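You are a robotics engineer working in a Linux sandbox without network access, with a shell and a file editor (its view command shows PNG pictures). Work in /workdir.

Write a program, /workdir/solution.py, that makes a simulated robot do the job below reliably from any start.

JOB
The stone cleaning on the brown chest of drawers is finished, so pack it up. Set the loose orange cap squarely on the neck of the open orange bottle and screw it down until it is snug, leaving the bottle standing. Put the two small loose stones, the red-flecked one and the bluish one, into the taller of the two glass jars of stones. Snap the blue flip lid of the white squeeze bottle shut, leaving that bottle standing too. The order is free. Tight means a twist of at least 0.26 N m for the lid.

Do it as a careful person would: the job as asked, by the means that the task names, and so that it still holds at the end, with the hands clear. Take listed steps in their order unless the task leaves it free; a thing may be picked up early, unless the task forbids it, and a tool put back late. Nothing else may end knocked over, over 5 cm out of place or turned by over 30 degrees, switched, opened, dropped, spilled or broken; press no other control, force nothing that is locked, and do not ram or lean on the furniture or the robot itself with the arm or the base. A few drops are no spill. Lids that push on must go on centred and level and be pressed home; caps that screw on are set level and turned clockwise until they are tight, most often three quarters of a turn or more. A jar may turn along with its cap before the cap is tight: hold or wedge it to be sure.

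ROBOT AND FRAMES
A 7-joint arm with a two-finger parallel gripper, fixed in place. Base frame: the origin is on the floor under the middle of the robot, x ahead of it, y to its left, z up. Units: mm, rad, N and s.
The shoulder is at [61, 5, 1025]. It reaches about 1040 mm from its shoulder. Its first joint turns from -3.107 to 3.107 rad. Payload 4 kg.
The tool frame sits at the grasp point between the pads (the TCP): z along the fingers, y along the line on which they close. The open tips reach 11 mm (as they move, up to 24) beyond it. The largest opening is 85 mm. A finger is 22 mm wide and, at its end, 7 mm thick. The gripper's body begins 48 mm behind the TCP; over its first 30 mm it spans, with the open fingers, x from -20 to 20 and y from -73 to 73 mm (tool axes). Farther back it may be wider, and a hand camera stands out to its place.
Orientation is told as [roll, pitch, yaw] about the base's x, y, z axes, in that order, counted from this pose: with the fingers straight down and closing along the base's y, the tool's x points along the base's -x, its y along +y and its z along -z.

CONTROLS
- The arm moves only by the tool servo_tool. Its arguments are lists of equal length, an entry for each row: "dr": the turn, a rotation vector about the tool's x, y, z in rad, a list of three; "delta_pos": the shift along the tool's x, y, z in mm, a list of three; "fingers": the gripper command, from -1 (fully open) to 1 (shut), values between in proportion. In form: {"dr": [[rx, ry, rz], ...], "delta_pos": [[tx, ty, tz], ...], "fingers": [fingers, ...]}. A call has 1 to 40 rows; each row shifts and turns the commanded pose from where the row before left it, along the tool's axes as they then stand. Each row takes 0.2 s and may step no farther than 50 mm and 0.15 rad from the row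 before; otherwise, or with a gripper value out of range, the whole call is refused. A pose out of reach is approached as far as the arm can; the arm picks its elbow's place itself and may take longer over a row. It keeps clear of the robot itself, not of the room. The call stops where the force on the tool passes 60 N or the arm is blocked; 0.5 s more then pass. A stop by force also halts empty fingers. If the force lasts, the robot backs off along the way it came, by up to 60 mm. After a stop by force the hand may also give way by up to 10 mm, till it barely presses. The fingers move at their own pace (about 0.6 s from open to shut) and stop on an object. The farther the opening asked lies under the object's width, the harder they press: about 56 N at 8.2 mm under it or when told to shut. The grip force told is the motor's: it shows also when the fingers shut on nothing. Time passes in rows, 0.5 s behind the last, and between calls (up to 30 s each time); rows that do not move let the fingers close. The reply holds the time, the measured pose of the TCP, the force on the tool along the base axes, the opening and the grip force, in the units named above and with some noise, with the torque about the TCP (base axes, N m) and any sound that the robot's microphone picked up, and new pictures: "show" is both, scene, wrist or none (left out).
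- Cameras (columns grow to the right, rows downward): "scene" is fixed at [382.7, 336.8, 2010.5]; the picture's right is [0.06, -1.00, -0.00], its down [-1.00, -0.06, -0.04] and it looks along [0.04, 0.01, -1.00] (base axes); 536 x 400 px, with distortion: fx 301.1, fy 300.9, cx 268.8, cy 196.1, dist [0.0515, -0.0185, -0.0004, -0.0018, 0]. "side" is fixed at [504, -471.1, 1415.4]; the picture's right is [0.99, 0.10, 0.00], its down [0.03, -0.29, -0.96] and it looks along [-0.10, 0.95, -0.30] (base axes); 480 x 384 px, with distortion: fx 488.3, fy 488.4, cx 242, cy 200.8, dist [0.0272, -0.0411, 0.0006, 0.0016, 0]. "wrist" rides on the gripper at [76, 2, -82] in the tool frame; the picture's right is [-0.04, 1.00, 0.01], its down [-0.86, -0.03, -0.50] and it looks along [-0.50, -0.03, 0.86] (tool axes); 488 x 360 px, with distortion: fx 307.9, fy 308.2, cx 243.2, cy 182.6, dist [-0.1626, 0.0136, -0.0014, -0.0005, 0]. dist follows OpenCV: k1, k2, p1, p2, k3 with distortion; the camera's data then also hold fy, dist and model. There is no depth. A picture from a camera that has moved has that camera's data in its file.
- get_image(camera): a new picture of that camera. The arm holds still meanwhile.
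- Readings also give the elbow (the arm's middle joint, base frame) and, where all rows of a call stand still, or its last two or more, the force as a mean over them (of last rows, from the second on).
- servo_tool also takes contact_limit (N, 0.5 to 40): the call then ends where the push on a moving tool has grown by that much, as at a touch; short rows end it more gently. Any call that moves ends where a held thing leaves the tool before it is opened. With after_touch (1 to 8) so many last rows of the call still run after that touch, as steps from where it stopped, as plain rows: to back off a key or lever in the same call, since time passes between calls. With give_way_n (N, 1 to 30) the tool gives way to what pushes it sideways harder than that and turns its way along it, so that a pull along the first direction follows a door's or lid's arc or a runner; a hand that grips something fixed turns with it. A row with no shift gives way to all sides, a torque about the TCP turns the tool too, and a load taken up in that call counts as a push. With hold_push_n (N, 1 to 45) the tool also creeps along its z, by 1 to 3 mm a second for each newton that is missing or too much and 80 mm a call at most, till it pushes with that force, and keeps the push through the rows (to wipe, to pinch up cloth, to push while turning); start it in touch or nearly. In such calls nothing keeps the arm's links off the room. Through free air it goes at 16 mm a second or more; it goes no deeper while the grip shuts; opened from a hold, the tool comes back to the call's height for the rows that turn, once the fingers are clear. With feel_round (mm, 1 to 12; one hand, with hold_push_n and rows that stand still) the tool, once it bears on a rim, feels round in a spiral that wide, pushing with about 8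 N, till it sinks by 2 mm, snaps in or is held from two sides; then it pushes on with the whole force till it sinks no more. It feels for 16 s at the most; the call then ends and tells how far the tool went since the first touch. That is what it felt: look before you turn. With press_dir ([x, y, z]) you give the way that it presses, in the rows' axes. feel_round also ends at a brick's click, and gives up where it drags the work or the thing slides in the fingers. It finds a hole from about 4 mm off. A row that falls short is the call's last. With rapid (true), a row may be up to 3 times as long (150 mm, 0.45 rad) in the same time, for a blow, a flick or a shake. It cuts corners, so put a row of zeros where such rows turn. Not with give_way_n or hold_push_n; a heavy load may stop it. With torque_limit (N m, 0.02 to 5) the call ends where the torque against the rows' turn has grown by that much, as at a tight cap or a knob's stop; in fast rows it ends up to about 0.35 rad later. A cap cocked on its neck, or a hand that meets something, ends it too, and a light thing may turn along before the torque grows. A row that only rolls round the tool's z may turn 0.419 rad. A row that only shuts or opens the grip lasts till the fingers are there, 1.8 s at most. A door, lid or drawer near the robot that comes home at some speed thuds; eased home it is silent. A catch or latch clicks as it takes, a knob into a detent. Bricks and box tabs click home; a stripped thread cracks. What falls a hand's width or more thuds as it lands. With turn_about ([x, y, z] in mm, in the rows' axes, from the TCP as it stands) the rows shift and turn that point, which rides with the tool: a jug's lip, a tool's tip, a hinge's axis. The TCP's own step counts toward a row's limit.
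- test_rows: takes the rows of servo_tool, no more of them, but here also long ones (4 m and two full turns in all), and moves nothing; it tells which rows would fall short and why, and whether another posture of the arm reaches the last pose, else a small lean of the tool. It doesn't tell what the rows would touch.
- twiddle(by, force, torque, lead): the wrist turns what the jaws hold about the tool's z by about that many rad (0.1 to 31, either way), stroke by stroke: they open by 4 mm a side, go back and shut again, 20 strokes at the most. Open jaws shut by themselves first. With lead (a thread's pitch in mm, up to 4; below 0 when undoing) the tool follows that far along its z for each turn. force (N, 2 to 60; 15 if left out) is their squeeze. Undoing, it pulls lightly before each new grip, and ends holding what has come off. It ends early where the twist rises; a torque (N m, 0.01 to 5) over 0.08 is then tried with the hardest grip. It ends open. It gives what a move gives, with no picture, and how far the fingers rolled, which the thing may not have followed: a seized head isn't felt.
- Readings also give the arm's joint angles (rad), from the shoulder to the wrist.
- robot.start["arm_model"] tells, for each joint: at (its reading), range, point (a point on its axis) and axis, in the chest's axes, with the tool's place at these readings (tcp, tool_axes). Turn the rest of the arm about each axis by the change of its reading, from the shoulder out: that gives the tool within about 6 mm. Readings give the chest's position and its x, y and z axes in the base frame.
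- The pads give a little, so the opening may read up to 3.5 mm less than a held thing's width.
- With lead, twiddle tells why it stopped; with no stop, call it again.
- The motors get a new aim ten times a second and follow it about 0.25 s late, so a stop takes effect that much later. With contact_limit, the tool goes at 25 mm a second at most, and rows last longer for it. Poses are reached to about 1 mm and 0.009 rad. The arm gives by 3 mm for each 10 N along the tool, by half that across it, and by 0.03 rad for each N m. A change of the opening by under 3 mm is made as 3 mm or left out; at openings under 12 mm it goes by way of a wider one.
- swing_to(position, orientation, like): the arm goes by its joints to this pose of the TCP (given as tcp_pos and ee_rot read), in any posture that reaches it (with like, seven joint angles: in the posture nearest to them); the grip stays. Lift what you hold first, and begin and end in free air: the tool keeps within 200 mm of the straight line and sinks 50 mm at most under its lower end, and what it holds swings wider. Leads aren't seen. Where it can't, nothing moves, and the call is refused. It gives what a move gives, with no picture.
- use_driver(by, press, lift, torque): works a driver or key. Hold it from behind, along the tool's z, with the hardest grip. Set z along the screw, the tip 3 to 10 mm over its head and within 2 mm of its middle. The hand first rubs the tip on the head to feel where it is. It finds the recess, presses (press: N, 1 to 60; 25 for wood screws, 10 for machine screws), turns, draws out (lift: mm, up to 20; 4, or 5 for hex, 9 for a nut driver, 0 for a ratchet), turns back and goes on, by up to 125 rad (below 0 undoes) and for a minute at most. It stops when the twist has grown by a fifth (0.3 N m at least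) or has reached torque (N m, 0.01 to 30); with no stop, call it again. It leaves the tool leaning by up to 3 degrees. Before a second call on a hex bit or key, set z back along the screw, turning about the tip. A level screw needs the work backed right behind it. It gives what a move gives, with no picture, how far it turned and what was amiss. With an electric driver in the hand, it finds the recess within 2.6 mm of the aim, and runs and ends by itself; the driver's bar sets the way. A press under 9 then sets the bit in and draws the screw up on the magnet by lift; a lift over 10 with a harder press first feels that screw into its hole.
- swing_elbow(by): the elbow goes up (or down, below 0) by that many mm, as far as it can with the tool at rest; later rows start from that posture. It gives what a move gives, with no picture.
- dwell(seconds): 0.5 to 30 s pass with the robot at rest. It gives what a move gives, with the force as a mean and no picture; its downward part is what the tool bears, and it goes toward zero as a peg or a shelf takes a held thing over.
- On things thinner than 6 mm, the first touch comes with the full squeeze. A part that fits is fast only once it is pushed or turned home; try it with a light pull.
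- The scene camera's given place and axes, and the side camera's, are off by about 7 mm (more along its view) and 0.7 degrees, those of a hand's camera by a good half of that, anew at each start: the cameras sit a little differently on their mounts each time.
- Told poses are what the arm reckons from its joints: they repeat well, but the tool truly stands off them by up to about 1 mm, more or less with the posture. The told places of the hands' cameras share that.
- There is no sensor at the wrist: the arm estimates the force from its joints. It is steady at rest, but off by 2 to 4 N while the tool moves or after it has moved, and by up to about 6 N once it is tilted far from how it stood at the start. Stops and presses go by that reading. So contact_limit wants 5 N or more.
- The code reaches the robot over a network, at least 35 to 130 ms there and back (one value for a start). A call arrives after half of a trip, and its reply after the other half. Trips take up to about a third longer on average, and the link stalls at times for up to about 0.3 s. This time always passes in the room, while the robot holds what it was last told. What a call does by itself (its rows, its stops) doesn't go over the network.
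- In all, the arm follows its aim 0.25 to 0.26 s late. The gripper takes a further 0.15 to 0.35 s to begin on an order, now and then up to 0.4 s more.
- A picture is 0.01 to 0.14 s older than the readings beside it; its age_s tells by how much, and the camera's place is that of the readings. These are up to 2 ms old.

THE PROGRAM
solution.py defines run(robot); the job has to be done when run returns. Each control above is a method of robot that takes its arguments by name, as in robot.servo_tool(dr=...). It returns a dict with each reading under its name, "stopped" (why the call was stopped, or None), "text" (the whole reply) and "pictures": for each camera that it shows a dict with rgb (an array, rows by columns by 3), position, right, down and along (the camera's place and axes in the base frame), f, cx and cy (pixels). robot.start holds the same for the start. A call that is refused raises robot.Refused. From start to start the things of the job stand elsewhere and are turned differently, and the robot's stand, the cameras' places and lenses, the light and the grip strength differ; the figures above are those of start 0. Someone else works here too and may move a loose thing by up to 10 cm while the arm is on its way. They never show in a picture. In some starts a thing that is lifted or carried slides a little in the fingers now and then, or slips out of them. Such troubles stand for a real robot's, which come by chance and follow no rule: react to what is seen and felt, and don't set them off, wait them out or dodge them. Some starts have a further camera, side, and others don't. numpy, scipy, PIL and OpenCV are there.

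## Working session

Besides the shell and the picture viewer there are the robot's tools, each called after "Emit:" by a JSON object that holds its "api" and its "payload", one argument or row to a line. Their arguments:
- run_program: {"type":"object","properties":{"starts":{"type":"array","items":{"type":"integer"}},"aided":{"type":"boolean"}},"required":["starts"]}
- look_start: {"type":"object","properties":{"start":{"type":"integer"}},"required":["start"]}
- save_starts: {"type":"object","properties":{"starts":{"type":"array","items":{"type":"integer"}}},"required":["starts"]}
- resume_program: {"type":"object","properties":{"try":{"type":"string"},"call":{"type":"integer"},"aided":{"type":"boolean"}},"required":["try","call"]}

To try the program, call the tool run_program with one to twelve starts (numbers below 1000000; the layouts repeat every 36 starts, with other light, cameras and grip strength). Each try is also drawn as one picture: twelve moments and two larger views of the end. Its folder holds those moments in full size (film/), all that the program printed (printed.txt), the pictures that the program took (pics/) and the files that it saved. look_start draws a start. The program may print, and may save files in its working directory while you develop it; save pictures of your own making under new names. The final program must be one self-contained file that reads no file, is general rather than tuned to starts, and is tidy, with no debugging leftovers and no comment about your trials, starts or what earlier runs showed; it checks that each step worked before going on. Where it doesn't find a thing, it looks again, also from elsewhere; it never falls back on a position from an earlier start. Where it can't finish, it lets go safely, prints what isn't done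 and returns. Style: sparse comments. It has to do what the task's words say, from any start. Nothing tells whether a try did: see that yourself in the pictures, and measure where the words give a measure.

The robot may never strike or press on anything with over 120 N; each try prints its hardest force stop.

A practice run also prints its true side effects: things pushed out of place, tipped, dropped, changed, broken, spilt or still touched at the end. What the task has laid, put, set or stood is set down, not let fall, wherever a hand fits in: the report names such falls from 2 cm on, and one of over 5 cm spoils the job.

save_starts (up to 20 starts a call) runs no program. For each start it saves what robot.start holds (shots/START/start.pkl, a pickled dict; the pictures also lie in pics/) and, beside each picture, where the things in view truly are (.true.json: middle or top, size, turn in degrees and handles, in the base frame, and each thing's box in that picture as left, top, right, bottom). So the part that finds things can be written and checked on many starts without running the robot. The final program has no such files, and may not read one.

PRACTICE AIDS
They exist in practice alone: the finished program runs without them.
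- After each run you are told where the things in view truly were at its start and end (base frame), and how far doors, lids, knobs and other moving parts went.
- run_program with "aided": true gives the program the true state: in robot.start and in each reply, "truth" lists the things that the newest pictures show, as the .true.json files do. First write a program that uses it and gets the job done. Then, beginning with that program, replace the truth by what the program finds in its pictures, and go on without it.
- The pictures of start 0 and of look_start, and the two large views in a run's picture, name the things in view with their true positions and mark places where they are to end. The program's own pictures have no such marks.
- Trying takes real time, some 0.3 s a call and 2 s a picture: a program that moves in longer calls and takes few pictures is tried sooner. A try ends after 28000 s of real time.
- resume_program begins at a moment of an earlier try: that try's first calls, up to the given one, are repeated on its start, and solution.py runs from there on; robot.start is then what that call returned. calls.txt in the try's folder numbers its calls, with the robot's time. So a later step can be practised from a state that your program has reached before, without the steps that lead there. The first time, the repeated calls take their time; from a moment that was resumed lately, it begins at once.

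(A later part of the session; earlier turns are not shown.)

```bash
cd /workdir && sed -n 1200,1500p solution.py
```

```text
            self.arm.shift(unit(side) * min(0.4 * norm(side), 2.5), step=3)

    def firm(self):
        return self.crept() < 3 and not self.arm.stopped

    def wrench(self):
        """One stroke with the bottle pressed hard onto the chest; the twist that it took, or None if the pads slid."""
        arm, twist = self.arm, None
        self.make_room(0.62)
        self.biases.append(self.side_push())
        arm.bear_down(self.hardest, 2.5)
        self.centre_push()
        idle, pushed = arm.moment_about(self.cap())[2], arm.force[2]
        if self.firm():
            self.wind(0.3, rate=0.11)
        if self.firm():
            twist = arm.moment_about(self.cap())[2] - idle
            if arm.force[2] < self.hardest - 12:
                self.centre_push()
                self.wind(0.12, arm.thrust(self.hardest))
                pushed = self.hardest
        if twist is None or self.crept() > 3:
            self.hardest = max(26, 0.85 * (self.hardest if arm.stopped else pushed), 0.95 * arm.force[2])
        self.ease(0.1)
        return twist

    def release(self):
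        """Keep turning clockwise while the fingers open, so that they cannot drag the cap back."""
        self.wind(0.1, rate=0.015, opening=self.opening)


class Job(Looker):
    def __init__(self, robot):
        super().__init__(robot)
        self.scene = self.hinge = self.bottle = self.screwer = None
        self.capped, self.dabs = False, 14
        self.done = []
        self.doubted = {}
        self.way_out = []
        self.surveys = 0

    def survey(self, earlier=()):
        """Look the whole chest over, each time from other places."""
        self.room = Room(self.top, lambda points: ceiling(self.top, points))
        if not self.load:
            self.arm.grip(OPEN)
        views = self.overview((0, 60, -60)[self.surveys % 3])
        self.surveys += 1
        if earlier:
            self.calibrate(views)
            views += earlier
            self.top.rise_to(top_height(views, self.top))
            self.top = exact_top(views, self.top, self.arm.shoulder)
        self.scene = Scene(views, self.top, self.capped)
        self.room = self.scene.room()

    def rising(self, pose, direction, straight, room, opening):
        """A way up into free air that is straight at first, then leans and dodges as needed; or None."""
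        arm, body = self.arm, hand_points(opening)
        way = [(pose[0] + direction * d, pose[1]) for d in np.linspace(0, straight, 4)]
        if not all(arm.reaches(*p, cramped=True) for p in way):
            return None
        dodges = np.random.default_rng(0).uniform(-1, 1, (400, 6)) * np.linspace(0, 1, 400)[:, None]
        shifts, turns = dodges[:, :3] * [12, 12, 0], dodges[:, 3:] * 0.13
        efforts, turns = 0.2 * norm(shifts) + 25 * norm(turns), Rotation.from_rotvec(turns).as_matrix()
        while way[-1][0][2] < 1.35 * self.top.z + 40:
            positions, axes = way[-1][0] + shifts + UP * 20, turns @ way[-1][1]
            smooth = np.abs(arm.posture(positions, axes) - arm.posture(*way[-1])).max(1) < 0.6
            good = np.flatnonzero(arm.reaches(positions, axes, cramped=True) & smooth)
            if not len(good):
                return None
            costs = efforts + 40 * np.sqrt(arm.strain(positions, axes))
            best = good[np.argmin(costs[good])]
            if room.clearance([(positions[best], axes[best])], body) < 22:
                best = good[np.argmax(2 * worth(room.gaps(positions[good], axes[good], body)) - costs[good])]
            way.append((positions[best], axes[best]))
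        return way

    def withdraw(self):
        """Back up the way that the hand came down."""
        self.way_out = [pose for pose in self.way_out if pose[0][2] > self.arm.position[2] + 3]
        if not self.arm.move(self.way_out, step=20):
            raise Trouble("on its way up the hand " + (self.arm.stopped or "fell short"))
        self.way_out = []

    def approach(self, poses):
        if not self.arm.move(poses, step=20, contact_limit=9):
            raise Trouble("the hand " + (self.arm.stopped or "fell short"))

    def carry_to(self, way):
        """Bring the load to the upper end of this way."""
        self.travel(way[-1], step=25)
        self.way_out = way
        self.check_load()

    def check_load(self):
        if not self.arm.holding:
            raise Trouble("it slipped out of the fingers")

    def doubt(self, name, place):
        """A thing seems to have moved: look anew, unless a new look has just put it in the same place."""
        earlier, self.doubted[name] = self.doubted.get(name), place.copy()
        if earlier is None or not near(place, earlier, 4):
            raise Trouble(f"the {name} is no longer where it was seen")

    def let_go(self, opening):
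        self.arm.grip(opening, rest=3)
        self.arm.aim, self.load = self.arm.pose, None

    # ------------------------------------------------------------ picking up

    def plan_pick(self, room, place, width, opening, grasps, costs):
        """The best way down to a thing, and its clearance; grasps are rows of yaw, pitch, roll, slide and gap."""
        arm, body = self.arm, hand_points(opening)
        axes = tool_axes(*grasps[:, :3].T)
        feet = foot_in_hand(axes, width, grasps[:, 4], grasps[:, 3])
        positions = at_height(place, self.top.z) - np.einsum("nij,nj->ni", axes, feet)
        costs = costs + 0.3 * np.abs(arm.posture(positions, axes)[:, 6]) + 2 * ~arm.reaches(positions, axes, 0.15)
        costs += 25 * (arm.strain(positions, axes) + arm.strain(positions + 36 * UP, axes))
        costs *= (opening - width) / 18  # the narrower grasp is for where room counts most
        good = np.flatnonzero(arm.reaches(positions, axes, 0.02, cramped=True))
        hopes = worth(room.gaps(positions[good], axes[good], body)) - costs[good]
        best, load, clearance = -np.inf, None, -np.inf
        for hope, i in sorted(zip(hopes, good), reverse=True)[:40]:
            for direction in (UP, -axes[i][:, 2]):
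                way = hope > best + 0.5 and self.rising((positions[i], axes[i]), direction, 36, room, opening)
                free = room.clearance(way, body) if way else -np.inf
                if worth(free) - costs[i] > best:
                    best, load, clearance = worth(free) - costs[i], Load(feet[i], grasps[i, 1], way, opening), free
        return load, clearance

    def look_at(self, name):
        """Two close pictures of a small thing, and its rough place."""
        if name not in self.scene.small:
            raise Trouble("it was not found")
        place = self.scene.small[name]
        views = self.tour([(place + self.top.along * side + UP * 0.5 * self.top.z, place, 0) for side in (-70, 40)])
        self.scene.views += views
        return views, place

    def pick(self, name, place, width, grasps, costs, locate):
        """Take a thing up; `locate` tells its exact place from a last picture."""
        arm, scene = self.arm, self.scene
        for spare, give, need in ((18, 0, 9), (9, 0, 1.5), (9, 1, 1.5), (9, 2, 1.5), (9, 3, -1.5)):
            load, clearance = self.plan_pick(scene.room(name, give), place, width, width + spare, grasps, costs)
            if clearance > need:
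                break
        else:
            raise Trouble("the hand has no room at it")
        arm.grip(load.opening)
        self.travel(load.way[-1])
        way = self.way_out = load.way
        self.approach(way[:2:-1])
        try:
            offset = locate([self.snap()], place) - place
        except Trouble:
            offset = None
        if offset is None or norm(offset) > 5:
            self.doubt(name, place)
            offset = 0.0
        arm.aim = arm.pose
        way[:4] = moved(way[:4], offset)
        if not arm.move(way[2::-1], step=6, contact_limit=7) and norm(arm.position - way[0][0]) > 5:
            raise Trouble("the hand did not get down to it")
        arm.grip(width + 5)
        if name != CAP:  # a stone is safe only with the tips right down on the top
            arm.shift(-7 * UP, step=1.5, contact_limit=5)
        arm.grip(0, rest=2)
        if not 0.5 * width < arm.width < width + 8:
            arm.grip(load.opening)
            raise Trouble("the fingers missed it")
        self.load = load
        del scene.small[name]
        self.withdraw()
        self.check_load()

    def put_down(self):
        """Set the load on a free spot of the top, near where it was taken from."""
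        arm, load, room = self.arm, self.load, self.scene.room()
        position, axes = load.way[0]
        places = self.top.grid(15.0, -45).reshape(-1, 3) - axes @ load.foot
        all_axes, body = np.broadcast_to(axes, (len(places), 3, 3)), hand_points(load.opening)
        gaps = room.gaps(places, all_axes, np.vstack([body, load.outline]))
        merits = worth(gaps) - 0.02 * norm(places - position)
        ways = (self.rising((places[i], axes), UP, 36, room, load.opening) for i in np.argsort(-merits)[:200])
        way = next((way for way in ways if way and room.clearance(way, body) > 8), load.way)
        self.carry_to(way)
        self.approach(way[:0:-1])
        arm.move(moved(way[:1], -3 * UP), step=2, contact_limit=5)
        self.let_go(load.opening)
        self.withdraw()

    # ------------------------------------------------------------ the stones

    def plan_drop(self, jar, foot):
        """The most upright way down into the jar."""
        room, body = self.scene.room(JAR), hand_points(40)
        rim = at_height(jar, self.top.z + JAR_HEIGHTS[0] * jar[3])
        plans = []
        for pitch, yaw in itertools.product(np.arange(-3, 7) * 0.1, around(24)):
            axes = tool_axes(yaw, pitch)
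            low = rim - UP * 50 - axes @ foot, axes
            if self.arm.reaches(*low, 0.03) and self.arm.reaches(low[0] - 75 * axes[:, 2], axes):
                merit = worth(room.clearance([low], body)) - 20 * abs(pitch) - 0.7 * abs(self.arm.posture(*low)[6])
                plans.append((merit, low))
        for _, low in sorted(plans, key=lambda plan: -plan[0]):
            way = self.rising(low, -low[1][:, 2], 75, room, 40)
            if way and room.clearance(way, body) > 4:
                return way
        raise Trouble("the hand has no room at the jar")

    def pick_stone(self, name):
        """Take a stone, across its narrow side if there is room, for there it cannot twist out."""
        views, place = self.look_at(name)
        patch, score = fit_stone(views, self.top, place)
        if score < 0.55:
            raise Trouble("it is not where it was seen")
        grasps = combinations(around(72), np.arange(-8, 13) * 0.08, np.arange(-3, 4) * 0.05, [-4, 0, 4], [3])
        grasps[:, 4] -= 12 * np.abs(grasps[:, 2])
        spans = np.ptp(patch @ heading(around(72) + np.pi / 2).T, axis=0)
        costs = np.abs(grasps) @ [0, 12, 28, 0.6, 0] + 0.8 * np.interp(grasps[:, 0], around(72), spans - spans.min())

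        def locate(pictures, place):
            seen, score = fit_stone(pictures, self.top, place)
            if not shows_speckle(pictures[0], place) or score > 0.82 and not near(seen.mean(0), place, 9):
                raise Trouble("it is not where it was seen")
            return place

        self.pick(name, patch.mean(0), round(0.039 * self.top.z), grasps, costs, locate)

    def pack_stone(self, name):
        arm = self.arm
        if len(self.scene.jars) < 2:
            raise Trouble("the two jars were not found")
        self.pick_stone(name)
        jar = self.scene.jars[0]
        way = self.plan_drop(jar, self.load.foot)
        self.carry_to(way)
        if not shows_stack(self.snap(), self.top, jar):
            self.doubt(JAR, jar)
        self.approach(way[:0:-1])
        arm.move(moved(way[:1], 14 * way[0][1][:, 2]), step=2, contact_limit=5)
        if not arm.stopped or arm.holding and arm.position[2] > way[0][0][2] + 20:
            raise Trouble("the hand did not feel the jar's rim at the expected depth")
        arm.shift(-2.5 * arm.axes[:, 2])
        self.let_go(arm.width + 6)
        self.withdraw()
        arm.grip(0)
        if arm.holding:
            raise Trouble("it stayed between the fingers")

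    # ------------------------------------------------------------ the cap

    def free_arcs(self, room, mouth, pitch, foot, detour):
        """Poses that hold the cap on the neck, clockwise round it, and how far the hand can go on from each.

        Each leaves room for a detour, given towards the camera's side and up."""
        arm, body, yaws = self.arm, hand_points(60), -around(48)
        poses = [(mouth[:3] - 2 * UP - axes @ foot, axes) for axes in tool_axes(yaws, pitch)]
        good = []
        for yaw, (position, axes) in zip(yaws, poses):
            stops = position + [0 * UP, 36 * UP, detour[0] * heading(yaw) + detour[1] * UP]
            good.append(bool(arm.reaches(position, axes, 0.03) and arm.reaches(stops, axes).all()
                             and room.clearance([(stop, axes) for stop in stops], body) >= 12))
        runs = np.array([(good[i:] + good[:i] + [False]).index(False) for i in range(48)])
        return poses, (runs - 1) * 2 * np.pi / 48

    def plan_seat(self, room, mouth, pitch, foot):
        """The poses from which the cap can be set on the neck."""
        poses, arcs = self.free_arcs(room, mouth, pitch, foot, (-np.interp(pitch, [0, 0.6], [20, 60]), 36))
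        return [pose for pose, arc in zip(poses, np.roll(arcs, 1)) if arc > 0.2]

    def plan_turns(self, room, mouth):
        """An upright grip on the seated cap, at the start of a long free stroke; and that stroke."""
        width, plans = cap_width(mouth), []
        for pitch in CAP_PITCHES:
            foot = foot_in_hand(tool_axes(0, pitch), width, 6)
            back = 60 * np.array([-np.sin(pitch), np.cos(pitch)]) * (pitch > BLIND_PITCH)
            poses, arcs = self.free_arcs(room, mouth, pitch, foot, back)
            if arcs.max() > 0.7:
                plans.append((22 * abs(pitch) + 4 / arcs.max(), pitch, foot, poses[arcs.argmax()], arcs.max()))
        for _, pitch, foot, pose, stroke in sorted(plans, key=lambda plan: plan[0]):
            way = self.rising(pose, UP, 36, room, round(width) + 15)
            if way and room.clearance(way, hand_points(60)) > 5:
                return Load(foot, pitch, way, round(width) + 15), stroke
        raise Trouble("the hand has no room at the bottle")

    def pick_cap(self, room, mouth):
        """Take the cap with a lean of the tool that also brings it onto the bottle."""
        width, height = cap_width(mouth), 1.45 * mouth[3]
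        pitches = [pitch for pitch in CAP_PITCHES
                   if self.plan_seat(room, mouth, pitch, foot_in_hand(tool_axes(0, pitch), width, 6))]
        grasps = combinations(around(144), pitches, [0], [0], [6])
        if not len(grasps):
            raise Trouble("the hand has no room at the bottle")

        def locate(pictures, place):
            guess = [*place[:2], self.top.z + height - 1, width / 2]
            ring, score = fit_ring(pictures, more_orange, guess, [9, 9, 0, 2], depth=height - 2)
            if score < 0.45:
                raise Trouble("it is not where it was seen")
```

```bash
cd /workdir && sed -n 1500,1800p solution.py
```

```text
                raise Trouble("it is not where it was seen")
            if pictures is not views and near(ring, place, 5):
                ring, _ = fit_ring(views + 2 * pictures, more_orange, guess, [5, 5, 6, 2], depth=height - 2)
            return at_height(ring, self.top.z)

        views, place = self.look_at(CAP)
        self.pick(CAP, locate(views, place), width, grasps, 22 * np.abs(grasps[:, 1]), locate)

    def sees_mouth(self, mouth):
        """From just above, look past the held cap whether the mouth is at this place."""
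        arm, hover = self.arm, self.arm.aim
        rim = mouth[:3] + heading(around(20)) * mouth[3]
        for aside in (0, 20, 40, 60):
            arrived = arm.move(moved([hover], -aside * unit(hover[1][:, 0] * [1, 1, 0])), step=20, contact_limit=9)
            view = self.snap()
            if not arrived or view.sees(rim).mean() > 0.7:
                break
        ring, score = fit_ring([view], hollow, mouth, [8, 8, 0, 0])
        arm.aim = arm.pose
        arm.move([hover], step=20, contact_limit=9)
        return score > 0.35 and norm(ring - mouth) < 3.5

    def seat_cap(self, mouth, axes):
        """Dab the cap down ever farther from the aim; tell whether it went over the neck."""
        arm, on_rim = self.arm, [(mouth[:3] + 15 * UP - axes @ self.load.foot, axes)]

        def dab(offset):
            arm.move(moved(on_rim, at_height(offset, 7)), step=5, contact_limit=9)
            arm.move(moved(on_rim, at_height(offset, -40)), step=2, contact_limit=6)
            self.check_load()
            if not arm.stopped:
                raise Trouble("the cap missed the neck")
            return max(on_rim[0][0][2] - arm.position[2], 0)

        rim = dab(6 * axes[:, 1])  # off the middle it lands on the rim, lower if it has slid along the fingers
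        for i in range(self.dabs):
            slid = axes[:, 2] / axes[2, 2] * rim * (rim > 2)
            arm.shift((4 + rim) * UP)
            arm.settle()
            depth = dab(rot(UP * bearing(axes[:, 0])) @ (heading(2.4 * i) * np.sqrt(i) * [0.58, 0.44, 0]) - slid)
            if depth > rim + 11:
                return True
            rim = depth
        self.dabs += 12
        return False

    def bottle_yaw(self, screwer, level, yaws):
        """Look how the bottle is turned; a hand that leans far has to let go and draw back, or the cap hides it."""
        arm, load, steps = self.arm, self.load, np.arange(-9, 10, 1.5)
        if load.pitch < BLIND_PITCH:
            slips = np.outer(steps[3:-3], heading(bearing(arm.axes[:, 0])))
            return fit_bottle([self.snap()], self.top, at_height(screwer.cap(), level), yaws, slips)[0]
        screwer.ease()
        screwer.release()
        self.load, low = None, arm.aim
        arm.shift(-80 * low[1][:, 2])
        yaw, shift = fit_bottle([self.snap()], self.top, at_height(screwer.axis, level), yaws,
                                combinations(steps, steps, [0]))
        screwer.axis += shift
        arm.aim = arm.pose
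        self.approach(moved([low], shift))
        screwer.grip()
        self.load = load
        return yaw

    def tighten(self, screwer, mouth, yaw, turn):
        """Run the cap down until the bottle turns along, then wrench it; the twist reached, or None."""
        def bottle_turn(guess):
            return yaw - self.bottle_yaw(screwer, mouth[2], yaw - guess + np.arange(-0.7, 0.7, 0.02))

        twists = []
        while turn < (0.26 if screwer.total > screwer.THREAD else 0.5):
            if screwer.total > 2 * screwer.THREAD or screwer.twist(0.3, 10) < 0.05:
                return None
            turn = bottle_turn(turn)
        screwer.total -= turn
        for _ in range(18):
            if turn > -0.2:
                screwer.turn_bottle_back(turn + 0.4)
                turn = bottle_turn(-0.4)
            before, twist = turn, screwer.wrench()
            turn = bottle_turn(before + 0.2)
            if twist is not None and turn > before + 0.25:
                twists.append(twist)
            elif twist is not None:
                twists.clear()
                screwer.total += 0.4 - (turn - before)
            if len(twists) >= 3 and max(twists[1:]) > 1.4 * TIGHT or len(twists) >= 7:
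                break
        self.scene.mouth[:2], self.scene.yaw = screwer.cap()[:2], yaw - turn
        return max(twists) if twists and screwer.total > 0.6 * screwer.THREAD else None

    def comes_off(self, screwer, mouth):
        """Undo a cap that did not get tight and lift it; if the bottle comes along, set it down again."""
        for _ in range(int(min(screwer.total, screwer.THREAD) / 0.3) + 3):
            screwer.twist(-0.3, 25)
        low, place = self.arm.pose, np.r_[screwer.cap()[:2], mouth[2:]]
        screwer.ease(rise=32)
        if self.sees_mouth(place):
            return True
        self.arm.move([low], step=3)
        return False

    def set_cap(self, mouth):
        room = self.scene.room(BOTTLE)
        self.pick_cap(room, mouth)
        load = self.load
        poses = sorted(self.plan_seat(room, mouth, load.pitch, load.foot),
                       key=lambda pose: -np.sum(pose[1] * load.way[0][1]) + abs(self.arm.posture(*pose)[6]))
        way = next(filter(None, (self.rising(pose, UP, 36, room, load.opening) for pose in poses)), None)
        if not way:
            raise Trouble("the hand has no room at the bottle")
        self.carry_to(way)
        self.approach(way[:2:-1])
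        if not self.sees_mouth(mouth):
            self.doubt(BOTTLE, mouth)
        if not self.seat_cap(mouth, way[0][1]):
            self.withdraw()
            self.put_down()
            raise Trouble("the cap did not go over the neck")
        self.let_go(self.arm.width + 15)
        self.capped, self.screwer = True, None
        self.withdraw()

    def screw_down(self, mouth, yaw, turn):
        """Tighten the seated cap; the bottle, now turned by `turn` from this yaw, is turned back to it."""
        arm, room = self.arm, self.scene.room(BOTTLE)
        load, stroke = self.plan_turns(room, mouth)
        arm.grip(load.opening)
        self.travel(load.way[-1])
        self.way_out = load.way
        self.approach(load.way[:2:-1])
        arm.settle()
        self.approach(load.way[:1])
        screwer = self.screwer = Screwer(arm, mouth[:3] - 2 * UP, load.foot, stroke, self.top.z,
                                         self.screwer.total if self.screwer else 0.0)
        try:
            screwer.grip()
            self.load = load
            twist = self.tighten(screwer, mouth, yaw, turn)
            if not twist and self.comes_off(screwer, mouth):
                self.capped = False
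                raise Trouble("the cap did not take the thread")
        finally:
            self.way_out = self.rising(arm.pose, UP, 36, room, load.opening) or moved([arm.pose], 36 * UP)
            if self.capped:
                screwer.release()
                self.let_go(load.opening)
        self.withdraw()
        if not twist or twist < TIGHT:
            raise Trouble("the cap is on, but may not be tight")

    def cap_bottle(self):
        if self.scene.mouth is None:
            raise Trouble("the orange bottle was not found")
        views = self.circle(self.scene.mouth[:3], 200)
        if self.capped:
            (mouth, yaw), steps = self.bottle, np.arange(-12, 13, 1.5)
            mouth[:2] = self.scene.mouth[:2]
            now, shift = fit_bottle(views, self.top, mouth, yaw + np.arange(-1.5, 1.5, 0.04),
                                    combinations(steps, steps, [0]))
            mouth[:3] += shift
        else:
            self.calibrate(views)
            mouth, score = fit_ring(views, hollow, self.scene.mouth, [5, 5, 12, 2])
            if score < 0.45:
                raise Trouble("the bottle's open mouth was not found")
            now = yaw = fit_bottle(views, self.top, mouth, np.arange(-0.2, 3.4, 0.02))[0]
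            self.bottle = mouth, yaw
            self.set_cap(mouth)
        self.screw_down(mouth, yaw, yaw - now)

    # ------------------------------------------------------------ the flip lid

    def plan_flap(self, lid):
        arm, room, body = self.arm, self.scene.room(LID), hand_points(0)
        plans = []
        for lean, side, yaw in itertools.product(np.arange(0, 1.25, 0.15), around(16), around(12)):
            axes = rot(heading(side) * lean) @ tool_axes(yaw + lid[4])
            if (lean == 0 and side) or not arm.reaches(lid[:3] + UP * 15 - 24 * axes[:, 2], axes):
                continue
            places, leverage = flap_push(lid, axes)
            if arm.reaches(np.array(places), axes, 0.02).all():
                merit = min(leverage, 18) - 10 * lean - abs(arm.posture(places[0], axes)[6]) - abs(np.sin(2 * yaw))
                plans.append((merit, [(place, axes) for place in places]))
        for need in (14, 5):
            for _, path in sorted(plans, key=lambda plan: -plan[0]):
                if room.clearance(path, body) >= need:
                    ways = [self.rising(pose, -pose[1][:, 2], 40, room, 0) for pose in (path[0], path[-1])]
                    if all(ways) and room.clearance(ways[0] + ways[1], body) >= need:
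                        return path, *ways
        raise Trouble("the hand has no room at the flip lid")

    def measure_lid(self):
        if self.scene.lid is None:
            raise Trouble("the blue lid was not found")
        views = self.circle(self.scene.lid, 230)
        guesses = np.array([[*place, 19, 0, 1.4] for place in self.scene.lid + 5 * UP + 26 * heading(around(5))])
        lid, _ = fit_lid(views, guesses, [20, 20, 16, 3, np.pi, 1.3])
        lid, score = fit_lid(views, lid[None], [5, 5, 14, 2, 0.3, 0.3])
        if lid[5] < 0.6 and self.hinge is not None:  # a flap that is down hides which side its hinge is on
            lid[4] = self.hinge
        if score < 0.45:
            raise Trouble("the blue lid is not where it was seen")
        return lid

    def shut_lid(self):
        arm, lid = self.arm, self.measure_lid()
        path, way_in, way_out = self.plan_flap(lid)
        self.travel(way_in[-1])
        seen, score = fit_lid([self.snap()], lid[None], [10, 10, 0, 0, 0, 0])
        if score < 0.2 or norm(seen - lid) > 5:
            self.doubt(LID, lid)
        arm.grip(0)
        self.way_out = way_in
        self.approach(way_in[::-1])
        self.hinge, arm.heard = lid[4], ""
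        arm.move(path, step=3, contact_limit=9)
        if norm(arm.position - path[-1][0]) > 8:
            raise Trouble("the flap did not fold down")
        self.way_out = way_out
        arm.shift(-16 * UP, step=1.5, contact_limit=6)
        rest = arm.pose
        if "click" not in arm.heard:
            arm.bear_down(52, 8)
        if "click" not in arm.heard and 24 < arm.force[2] < 48:
            arm.shift(arm.thrust(52))
        arm.move([rest], step=8)
        self.withdraw()
        if "click" not in arm.heard:
            raise Trouble("the lid did not click")

    # ------------------------------------------------------------ the whole job

    def recover(self):
        """After a trouble, bring the hand into free air and set down what it holds."""
        arm = self.arm
        for _ in range(4):
            try:
                arm.settle()
                if not arm.holding:
                    self.load = None
                if not self.way_out and self.room.clearance([arm.pose], hand_points(round(arm.width))) < 20:
                    self.way_out = self.rising(arm.pose, UP, 5, self.room, round(arm.width)) or []
                self.withdraw()
                if self.load:
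                    self.survey()
                    self.put_down()
                return
            except (Trouble, self.robot.Refused) as trouble:
                print("while backing off:", trouble)
        if self.load:
            above = arm.aim
            arm.shift((self.top.z - arm.position[2]) * UP, step=5, contact_limit=5)
            self.let_go(self.load.opening)
            arm.move([above], contact_limit=9)
        raise Trouble("the hand does not get free")

    def attempt(self, name, step):
        """Try a step a few times, looking anew after each failure; the hand ends empty."""
        for _ in range(3):
            try:
                if self.scene is None:
                    self.survey()
                self.arm.grip(OPEN)
                step()
                self.done.append(name)
                return
            except (Trouble, self.robot.Refused) as trouble:
                print(f"{name}: {trouble}")
                self.recover()
                self.scene = None

    def work(self):
        self.survey(self.get_ready())
        steps = {CAP: self.cap_bottle, RED_STONE: lambda: self.pack_stone(RED_STONE),
                 BLUE_STONE: lambda: self.pack_stone(BLUE_STONE), LID: self.shut_lid}
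        for limits, name in itertools.product((Arm.EASY, Arm.CRAMPED), steps):
            self.arm.limits = limits
            if name not in self.done:
                self.attempt(name, steps[name])


def run(robot):
    job = Job(robot)
    try:
        job.work()
    except (Trouble, robot.Refused) as trouble:
        print("gave up:", trouble)
    for name in (CAP, RED_STONE, BLUE_STONE, LID):
        print(f"{name}: {'done' if name in job.done else 'NOT done'}")
```

```bash
cd /workdir && cat t67.py; for d in runs/049_* runs/050_*; do echo "== $d: $(tr '\n' '|' < $d/printed.txt)"; done; ls runs/050_start452760; python3 t67.py 049 2>&1 | tail -8; python3 t67.py 050 2>&1 | tail -8; cat /sys/fs/cgroup/memory.events 2>/dev/null
```

```text
from lib import *
for d in sum([runs(a) for a in sys.argv[1:]],[]):
    L=pickle.load(open(d+'/log.pkl','rb')); S=[]; r0=None; tot=0; tilt=0
    for n,tag,k,o in L:
        T={t['name']:t for t in o.get('truth') or []}
        if tag==CAP and 'lid' in T and 'cleaner bottle' in T and norm(np.subtract(T['lid']['centre'],T['cleaner bottle']['centre'])[:2])<14 and 40<T['lid']['foot_top_z'][0]-T['cleaner bottle']['centre'][2] and T['lid']['foot_top_z'][0]<T['cleaner bottle']['foot_top_z'][1]-5:
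            r=T['cleaner bottle']['yaw']-T['lid']['yaw']; b=T['cleaner bottle']['yaw']
            if r0 is None: r0,b0=r,b
            tot+=(r-r0+180)%360-180; r0=r; tilt=max(tilt,T['cleaner bottle']['tilt'])
            if o['pictures'] and tot>245: S.append('%d/%d'%(tot,(b0-b+180)%360-180))
    print(d[-9:],'tilt',tilt,*S)
== runs/049_start137144: orange cap: done|red-flecked stone: done|bluish stone: done|flip lid: done|
== runs/049_start188623: orange cap: done|red-flecked stone: done|bluish stone: done|flip lid: done|
== runs/049_start297374: orange cap: done|red-flecked stone: done|bluish stone: done|flip lid: done|
== runs/049_start426566: orange cap: done|red-flecked stone: done|bluish stone: done|flip lid: done|
== runs/049_start64782: orange cap: done|red-flecked stone: done|bluish stone: done|flip lid: done|
== runs/049_start769156: orange cap: done|red-flecked stone: done|bluish stone: done|flip lid: done|
== runs/050_start123903: orange cap: done|red-flecked stone: done|bluish stone: done|flip lid: done|
== runs/050_start294467: orange cap: done|red-flecked stone: done|bluish stone: done|flip lid: done|
== runs/050_start442173: orange cap: done|red-flecked stone: done|bluish stone: done|flip lid: done|
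== runs/050_start452760: orange cap: done|red-flecked stone: done|bluish stone: done|flip lid: done|
== runs/050_start556942: orange cap: done|red-flecked stone: done|bluish stone: done|flip lid: done|
== runs/050_start645037: orange cap: done|red-flecked stone: done|bluish stone: done|flip lid: done|
calls.txt
film
film.png
pics
printed.txt
solution.py
Traceback (most recent call last):
  File "/workdir/t67.py", line 3, in <module>
    L=pickle.load(open(d+'/log.pkl','rb')); S=[]; r0=None; tot=0; tilt=0
                  ~~~~^^^^^^^^^^^^^^^^^^^
FileNotFoundError: [Errno 2] No such file or directory: '/workdir/runs/049_start64782/log.pkl'
Traceback (most recent call last):
  File "/workdir/t67.py", line 3, in <module>
    L=pickle.load(open(d+'/log.pkl','rb')); S=[]; r0=None; tot=0; tilt=0
                  ~~~~^^^^^^^^^^^^^^^^^^^
FileNotFoundError: [Errno 2] No such file or directory: '/workdir/runs/050_start123903/log.pkl'
```

View /workdir/runs/050_start452760/film.png

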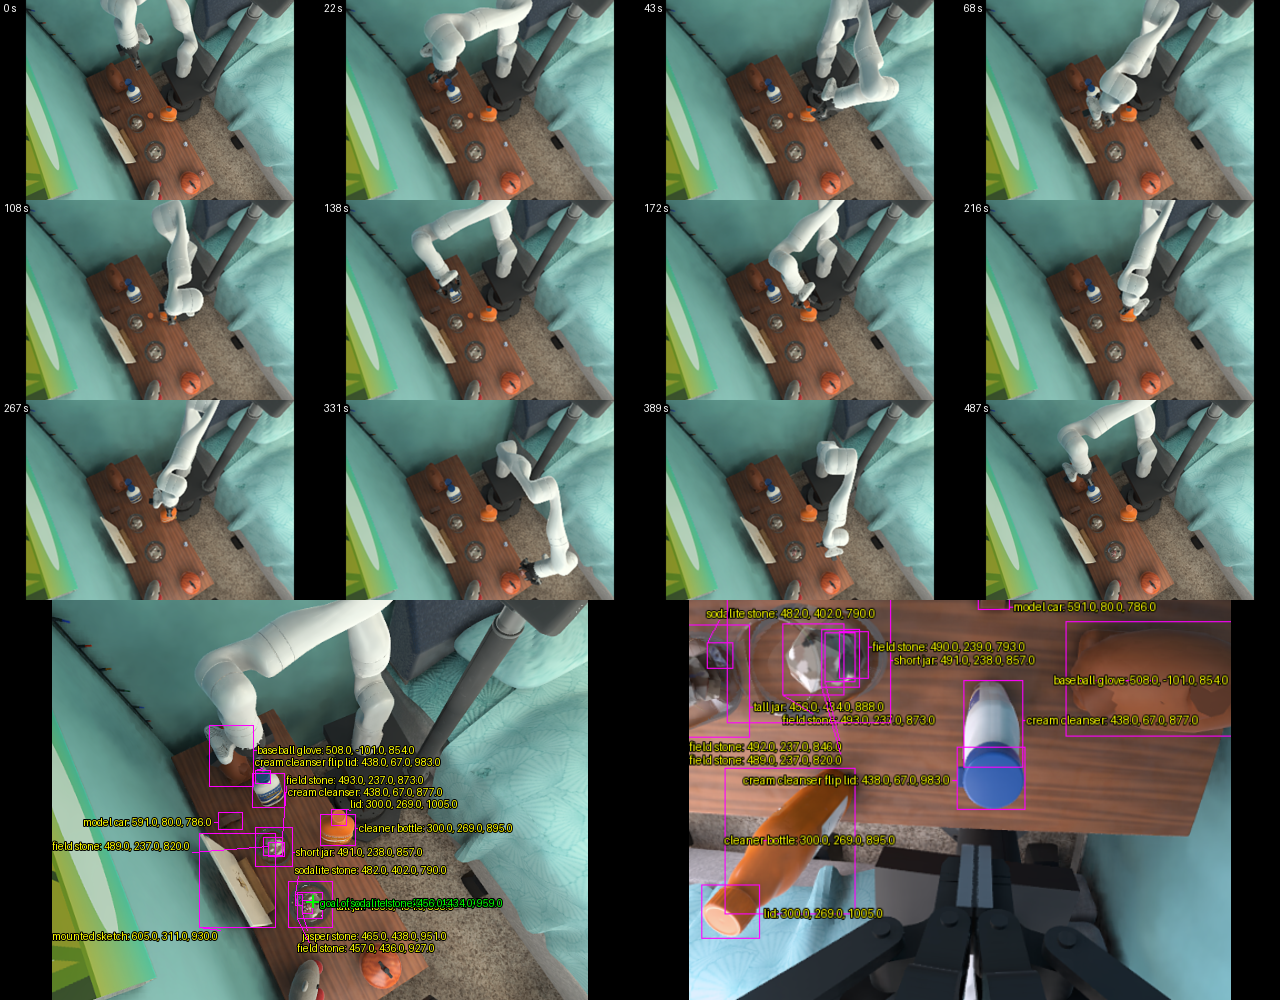

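Emit:
{"api": "run_program", "payload": {
  "starts": [400022,680644,515585,280002,727303,84452]
}}

```text
start 400022: the program ran to its end; ended at 464 s after 243 calls; force stops 0; side effects: none; picture: runs/051_start400022/film.png
truly, at the start (base frame, mm): cleaner bottle middle [330.0, 187.0, 841.0], turned -6.0 degrees; jasper stone middle [325.0, 364.0, 737.0], turned -28.0 degrees; tall jar middle [476.0, 322.0, 836.0], turned -160.0 degrees; sodalite stone middle [341.0, 288.0, 737.0], turned 3.0 degrees; cream cleanser flip lid middle [430.0, -63.0, 920.0], turned to 135.2 degrees (shut 0.0, open 150.0); field stone middle [476.0, 324.0, 873.0], turned -38.0 degrees; field stone middle [474.0, 319.0, 847.0], turned -3.0 degrees; field stone middle [478.0, 323.0, 821.0], turned -90.0 degrees; mounted sketch middle [583.0, 221.0, 861.0], turned -105.0 degrees; field stone middle [471.0, 320.0, 795.0], turned -152.0 degrees; field stone middle [443.0, 73.0, 821.0], turned 25.0 degrees; field stone middle [442.0, 75.0, 795.0], turned 158.0 degrees; field stone middle [475.0, 321.0, 770.0], turned -164.0 degrees; short jar middle [444.0, 76.0, 806.0], turned 136.0 degrees
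truly, at the end (base frame, mm): cleaner bottle middle [327.0, 186.0, 842.0], turned -7.0 degrees; jasper stone middle [442.0, 304.0, 742.0], turned 101.0 degrees; tall jar middle [476.0, 322.0, 836.0], turned -160.0 degrees; sodalite stone middle [489.0, 325.0, 895.0], turned -48.0 degrees; cream cleanser flip lid middle [428.0, -30.0, 913.0], turned to -0.0 degrees (shut 0.0, open 150.0); cream cleanser middle [428.0, -30.0, 818.0], turned -177.0 degrees; field stone middle [443.0, 73.0, 821.0], turned 25.0 degrees; lid middle [327.0, 186.0, 948.0], turned -124.0 degrees; field stone middle [442.0, 75.0, 795.0], turned 158.0 degrees; short jar middle [444.0, 76.0, 806.0], turned 136.0 degrees; field stone middle [443.0, 78.0, 770.0], turned -24.0 degrees; field stone middle [444.0, 77.0, 744.0], turned 162.0 degrees; baseball glove middle [489.0, -193.0, 798.0], turned -177.0 degrees; model car middle [575.0, -21.0, 743.0], turned -177.0 degrees; mounted sketch middle [583.0, 221.0, 861.0], turned -105.0 degrees; field stone middle [476.0, 324.0, 873.0], turned -38.0 degrees
truly, parts that move: cream cleanser flip lid turns from 0 (shut) to 150 (open) degrees: 135.2 at the start, -0 to 135.2 on the way, -0 at the end; piano key c eight slides from 0 (shut) to 9 (open) mm: -0 at the start, -0 to -0 on the way, -0 at the end; corner chest top drawer slides from 0 (shut) to 276 (open) mm: 0 at the start, 0 to 0 on the way, 0 at the end
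orange cap: done
red-flecked stone: done
bluish stone: done
flip lid: done

start 680644: the program ran to its end; ended at 496 s after 256 calls; force stops 0; side effects: none; picture: runs/051_start680644/film.png
truly, at the start (base frame, mm): cleaner bottle middle [391.0, 190.0, 987.0], turned 3.0 degrees; jasper stone middle [395.0, 462.0, 866.0], turned -16.0 degrees; tall jar middle [587.0, 194.0, 980.0], turned -169.0 degrees; sodalite stone middle [390.0, 379.0, 865.0], turned -37.0 degrees; cream cleanser flip lid middle [493.0, -212.0, 1081.0], turned to 107.0 degrees (shut 0.0, open 150.0); field stone middle [588.0, 196.0, 1024.0], turned -47.0 degrees; field stone middle [585.0, 190.0, 994.0], turned -12.0 degrees; field stone middle [589.0, 195.0, 964.0], turned -99.0 degrees; field stone middle [581.0, 192.0, 934.0], turned -160.0 degrees; field stone middle [575.0, -82.0, 964.0], turned 26.0 degrees; field stone middle [586.0, 192.0, 904.0], turned -173.0 degrees; field stone middle [575.0, -81.0, 934.0], turned 159.0 degrees; short jar middle [576.0, -80.0, 946.0], turned 138.0 degrees; lid middle [429.0, -5.0, 867.0], turned -179.0 degrees; field stone middle [575.0, -78.0, 904.0], turned -22.0 degrees; mounted sketch middle [733.0, 42.0, 1004.0], turned -94.0 degrees
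truly, at the end (base frame, mm): cleaner bottle middle [383.0, 189.0, 987.0], turned 4.0 degrees; jasper stone middle [544.0, 207.0, 872.0], turned -34.0 degrees; tall jar middle [587.0, 194.0, 980.0], turned -169.0 degrees; sodalite stone middle [619.0, 168.0, 866.0], turned -119.0 degrees; cream cleanser flip lid middle [495.0, -182.0, 1066.0], turned to -0.0 degrees (shut 0.0, open 150.0); cream cleanser middle [495.0, -182.0, 958.0], turned 176.0 degrees; field stone middle [575.0, -82.0, 964.0], turned 26.0 degrees; field stone middle [575.0, -81.0, 934.0], turned 159.0 degrees; short jar middle [576.0, -80.0, 946.0], turned 138.0 degrees; field stone middle [575.0, -78.0, 904.0], turned -22.0 degrees; field stone middle [577.0, -79.0, 874.0], turned 164.0 degrees; baseball glove middle [543.0, -379.0, 939.0], turned 176.0 degrees; model car middle [666.0, -196.0, 871.0], turned 176.0 degrees; lid middle [383.0, 189.0, 1111.0], turned -85.0 degrees; mounted sketch middle [733.0, 42.0, 1004.0], turned -94.0 degrees; field stone middle [585.0, 200.0, 1024.0], turned -44.0 degrees
truly, parts that move: cream cleanser flip lid turns from 0 (shut) to 150 (open) degrees: 107 at the start, -0 to 107 on the way, -0 at the end; corner chest top drawer slides from 0 (shut) to 322 (open) mm: 0 at the start, 0 to 0 on the way, 0 at the end; piano key c eight slides from 0 (shut) to 11 (open) mm: -0 at the start, -0 to -0 on the way, -0 at the end; piano key b seven slides from 0 (shut) to 11 (open) mm: -0 at the start, -0 to -0 on the way, -0 at the end; piano key a sharp seven slides from 0 (shut) to 11 (open) mm: -0 at the start, -0 to -0 on the way, -0 at the end
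orange cap: done
red-flecked stone: done
bluish stone: done
flip lid: done

start 515585: the program ran to its end; ended at 517 s after 291 calls; force stops 0; side effects: none; picture: runs/051_start515585/film.png
truly, at the start (base frame, mm): cleaner bottle middle [277.0, -572.0, 995.0], turned -33.0 degrees; jasper stone middle [336.0, -424.0, 874.0], turned -157.0 degrees; tall jar middle [426.0, -461.0, 988.0], turned -171.0 degrees; sodalite stone middle [242.0, -165.0, 873.0], turned -154.0 degrees; cream cleanser flip lid middle [330.0, -869.0, 1082.0], turned to 121.5 degrees (shut 0.0, open 150.0); wooden urn middle [364.0, -219.0, 961.0], turned 155.0 degrees; piano key c eight middle [342.0, 75.0, 823.0], slid to -0.0 (shut 0.0, open 11.0); piano key a sharp seven middle [375.0, 111.0, 834.0], slid to -0.0 (shut 0.0, open 11.0); piano key b seven middle [339.0, 99.0, 823.0], slid to -0.0 (shut 0.0, open 11.0); piano key g sharp seven middle [377.0, 136.0, 834.0], slid to -0.0 (shut 0.0, open 11.0); piano key a seven middle [333.0, 127.0, 823.0], slid to -0.0 (shut 0.0, open 11.0); piano key f sharp seven middle [379.0, 161.0, 834.0], slid to -0.0 (shut 0.0, open 11.0); sock rabbit middle [529.0, -295.0, 990.0], turned -69.0 degrees; piano key g seven middle [335.0, 152.0, 823.0], slid to -0.0 (shut 0.0, open 11.0); piano key f seven middle [345.0, 178.0, 823.0], slid to -0.0 (shut 0.0, open 11.0); piano key d sharp seven middle [383.0, 211.0, 834.0], slid to -0.0 (shut 0.0, open 11.0)
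truly, at the end (base frame, mm): cleaner bottle middle [274.0, -570.0, 995.0], turned -42.0 degrees; jasper stone middle [400.0, -424.0, 879.0], turned 34.0 degrees; tall jar middle [426.0, -461.0, 988.0], turned -171.0 degrees; sodalite stone middle [459.0, -436.0, 883.0], turned -7.0 degrees; cream cleanser flip lid middle [334.0, -835.0, 1071.0], turned to -0.0 degrees (shut 0.0, open 150.0); lid middle [274.0, -570.0, 1118.0], turned -102.0 degrees; cream cleanser middle [334.0, -835.0, 964.0], turned 177.0 degrees; field stone middle [397.0, -717.0, 971.0], turned 32.0 degrees; field stone middle [396.0, -715.0, 941.0], turned 165.0 degrees; short jar middle [397.0, -714.0, 953.0], turned 144.0 degrees; field stone middle [396.0, -712.0, 911.0], turned -16.0 degrees; field stone middle [398.0, -713.0, 882.0], turned 170.0 degrees; baseball glove middle [379.0, -1032.0, 944.0], turned 175.0 degrees; field stone middle [424.0, -463.0, 1031.0], turned -51.0 degrees; model car middle [503.0, -849.0, 874.0], turned 175.0 degrees; field stone middle [423.0, -466.0, 1001.0], turned -13.0 degrees
truly, parts that move: cream cleanser flip lid turns from 0 (shut) to 150 (open) degrees: 121.5 at the start, -0 to 121.5 on the way, -0 at the end; piano key c eight slides from 0 (shut) to 11 (open) mm: -0 at the start, -0 to -0 on the way, -0 at the end; piano key a sharp seven slides from 0 (shut) to 11 (open) mm: -0 at the start, -0 to -0 on the way, -0 at the end; piano key b seven slides from 0 (shut) to 11 (open) mm: -0 at the start, -0 to -0 on the way, -0 at the end; piano key g sharp seven slides from 0 (shut) to 11 (open) mm: -0 at the start, -0 to -0 on the way, -0 at the end; piano key a seven slides from 0 (shut) to 11 (open) mm: -0 at the start, -0 to -0 on the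 way, -0 at the end; piano key f sharp seven slides from 0 (shut) to 11 (open) mm: -0 at the start, -0 to -0 on the way, -0 at the end; piano key g seven slides from 0 (shut) to 11 (open) mm: -0 at the start, -0 to -0 on the way, -0 at the end
orange cap: done
red-flecked stone: done
bluish stone: done
flip lid: done

start 280002: the program ran to its end; ended at 504 s after 280 calls; force stops 0; side effects: none; picture: runs/051_start280002/film.png
truly, at the start (base frame, mm): cleaner bottle middle [483.0, 325.0, 897.0], turned 54.0 degrees; jasper stone middle [311.0, 269.0, 787.0], turned 41.0 degrees; tall jar middle [370.0, 473.0, 890.0], turned -72.0 degrees; sodalite stone middle [359.0, 343.0, 787.0], turned 57.0 degrees; cream cleanser flip lid middle [767.0, 398.0, 988.0], turned to 127.2 degrees (shut 0.0, open 150.0)
truly, at the end (base frame, mm): cleaner bottle middle [477.0, 323.0, 897.0], turned 55.0 degrees; jasper stone middle [394.0, 502.0, 791.0], turned 87.0 degrees; tall jar middle [371.0, 473.0, 890.0], turned -72.0 degrees; sodalite stone middle [411.0, 465.0, 792.0], turned 97.0 degrees; cream cleanser flip lid middle [732.0, 398.0, 978.0], turned to -0.0 degrees (shut 0.0, open 150.0); cream cleanser middle [733.0, 398.0, 875.0], turned -90.0 degrees; field stone middle [635.0, 446.0, 875.0], turned 163.0 degrees; lid middle [477.0, 323.0, 1008.0], turned 27.0 degrees; field stone middle [635.0, 444.0, 848.0], turned -64.0 degrees; short jar middle [633.0, 444.0, 859.0], turned -85.0 degrees; field stone middle [632.0, 442.0, 821.0], turned 115.0 degrees; field stone middle [632.0, 444.0, 794.0], turned -59.0 degrees; baseball glove middle [907.0, 452.0, 851.0], turned -90.0 degrees; model car middle [734.0, 553.0, 789.0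], turned -90.0 degrees; mounted sketch middle [476.0, 604.0, 918.0], turned 3.0 degrees; field stone middle [365.0, 470.0, 929.0], turned 50.0 degrees
truly, parts that move: cream cleanser flip lid turns from 0 (shut) to 150 (open) degrees: 127.2 at the start, -0 to 127.2 on the way, -0 at the end; corner chest top drawer slides from 0 (shut) to 290 (open) mm: 0 at the start, 0 to 0 on the way, 0 at the end
orange cap: done
red-flecked stone: done
bluish stone: done
flip lid: done

start 727303: the program ran to its end; ended at 536 s after 297 calls; force stops 0; side effects: none; picture: runs/051_start727303/film.png
truly, at the start (base frame, mm): cleaner bottle middle [317.0, 168.0, 862.0], turned -76.0 degrees; jasper stone middle [329.0, 301.0, 756.0], turned -1.0 degrees; tall jar middle [467.0, 244.0, 856.0], turned -171.0 degrees; sodalite stone middle [635.0, 311.0, 756.0], turned -171.0 degrees; cream cleanser flip lid middle [435.0, -144.0, 968.0], turned to 127.1 degrees (shut 0.0, open 150.0); field stone middle [468.0, 245.0, 893.0], turned -49.0 degrees; field stone middle [465.0, 240.0, 867.0], turned -14.0 degrees; field stone middle [469.0, 244.0, 841.0], turned -101.0 degrees; field stone middle [462.0, 242.0, 815.0], turned -162.0 degrees; field stone middle [466.0, 242.0, 789.0], turned -175.0 degrees; sock rabbit middle [532.0, 402.0, 873.0], turned -92.0 degrees; wooden urn middle [403.0, 457.0, 836.0], turned 161.0 degrees; field stone middle [468.0, 243.0, 763.0], turned 52.0 degrees; mounted sketch middle [618.0, 126.0, 884.0], turned -95.0 degrees
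truly, at the end (base frame, mm): cleaner bottle middle [310.0, 169.0, 862.0], turned -72.0 degrees; jasper stone middle [465.0, 244.0, 916.0], turned -171.0 degrees; tall jar middle [467.0, 244.0, 856.0], turned -171.0 degrees; sodalite stone middle [483.0, 207.0, 761.0], turned 48.0 degrees; cream cleanser flip lid middle [435.0, -108.0, 958.0], turned to 0.0 degrees (shut 0.0, open 150.0); cream cleanser middle [435.0, -109.0, 850.0], turned -179.0 degrees; field stone middle [499.0, -20.0, 841.0], turned 58.0 degrees; field stone middle [497.0, -19.0, 815.0], turned -169.0 degrees; short jar middle [498.0, -17.0, 826.0], turned 169.0 degrees; field stone middle [496.0, -16.0, 789.0], turned 9.0 degrees; field stone middle [498.0, -16.0, 763.0], turned -165.0 degrees; lid middle [310.0, 169.0, 969.0], turned -54.0 degrees; baseball glove middle [490.0, -276.0, 818.0], turned -179.0 degrees; model car middle [584.0, -105.0, 761.0], turned -179.0 degrees; mounted sketch middle [618.0, 126.0, 884.0], turned -95.0 degrees; field stone middle [468.0, 245.0, 893.0], turned -49.0 degrees
truly, parts that move: cream cleanser flip lid turns from 0 (shut) to 150 (open) degrees: 127.1 at the start, 0 to 127.1 on the way, 0 at the end; corner chest top drawer slides from 0 (shut) to 279 (open) mm: 0 at the start, 0 to 0 on the way, 0 at the end
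orange cap: done
red-flecked stone: done
bluish stone: done
flip lid: done

start 84452: the program ran to its end; ended at 521 s after 255 calls; force stops 0; side effects: none; picture: runs/051_start84452/film.png
truly, at the start (base frame, mm): cleaner bottle middle [443.0, 185.0, 985.0], turned -106.0 degrees; jasper stone middle [427.0, 373.0, 864.0], turned 113.0 degrees; tall jar middle [588.0, 218.0, 978.0], turned -177.0 degrees; sodalite stone middle [720.0, 256.0, 863.0], turned -74.0 degrees; cream cleanser flip lid middle [511.0, -210.0, 1077.0], turned to 110.0 degrees (shut 0.0, open 150.0); field stone middle [581.0, 4.0, 962.0], turned 50.0 degrees; lid middle [454.0, 5.0, 865.0], turned 176.0 degrees; field stone middle [580.0, 5.0, 932.0], turned -177.0 degrees; short jar middle [581.0, 7.0, 944.0], turned 162.0 degrees; field stone middle [589.0, 220.0, 1022.0], turned -55.0 degrees; field stone middle [585.0, 214.0, 992.0], turned -20.0 degrees; field stone middle [579.0, 8.0, 902.0], turned 2.0 degrees; cream cleanser middle [513.0, -179.0, 955.0], turned 177.0 degrees; field stone middle [591.0, 218.0, 962.0], turned -107.0 degrees; field stone middle [581.0, 8.0, 871.0], turned -172.0 degrees; field stone middle [582.0, 217.0, 932.0], turned -169.0 degrees
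truly, at the end (base frame, mm): cleaner bottle middle [439.0, 186.0, 985.0], turned -102.0 degrees; jasper stone middle [556.0, 180.0, 941.0], turned -62.0 degrees; tall jar middle [588.0, 218.0, 978.0], turned -177.0 degrees; sodalite stone middle [630.0, 233.0, 869.0], turned -115.0 degrees; cream cleanser flip lid middle [513.0, -179.0, 1063.0], turned to -0.0 degrees (shut 0.0, open 150.0); cream cleanser middle [513.0, -179.0, 955.0], turned 177.0 degrees; field stone middle [581.0, 4.0, 962.0], turned 50.0 degrees; field stone middle [580.0, 5.0, 932.0], turned -177.0 degrees; short jar middle [581.0, 7.0, 944.0], turned 162.0 degrees; baseball glove middle [564.0, -376.0, 934.0], turned 177.0 degrees; field stone middle [579.0, 8.0, 902.0], turned 2.0 degrees; mounted sketch middle [714.0, 45.0, 1013.0], turned -77.0 degrees; lid middle [439.0, 186.0, 1110.0], turned -113.0 degrees; model car middle [685.0, -189.0, 864.0], turned 177.0 degrees; field stone middle [581.0, 8.0, 871.0], turned -172.0 degrees; field stone middle [590.0, 221.0, 1022.0], turned -53.0 degrees
truly, parts that move: cream cleanser flip lid turns from 0 (shut) to 150 (open) degrees: 110 at the start, -0 to 110 on the way, -0 at the end; corner chest top drawer slides from 0 (shut) to 323 (open) mm: 0 at the start, 0 to 0 on the way, 0 at the end; piano key c eight slides from 0 (shut) to 11 (open) mm: -0 at the start, -0 to -0 on the way, -0 at the end
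orange cap: done
red-flecked stone: done
bluish stone: done
flip lid: done
```

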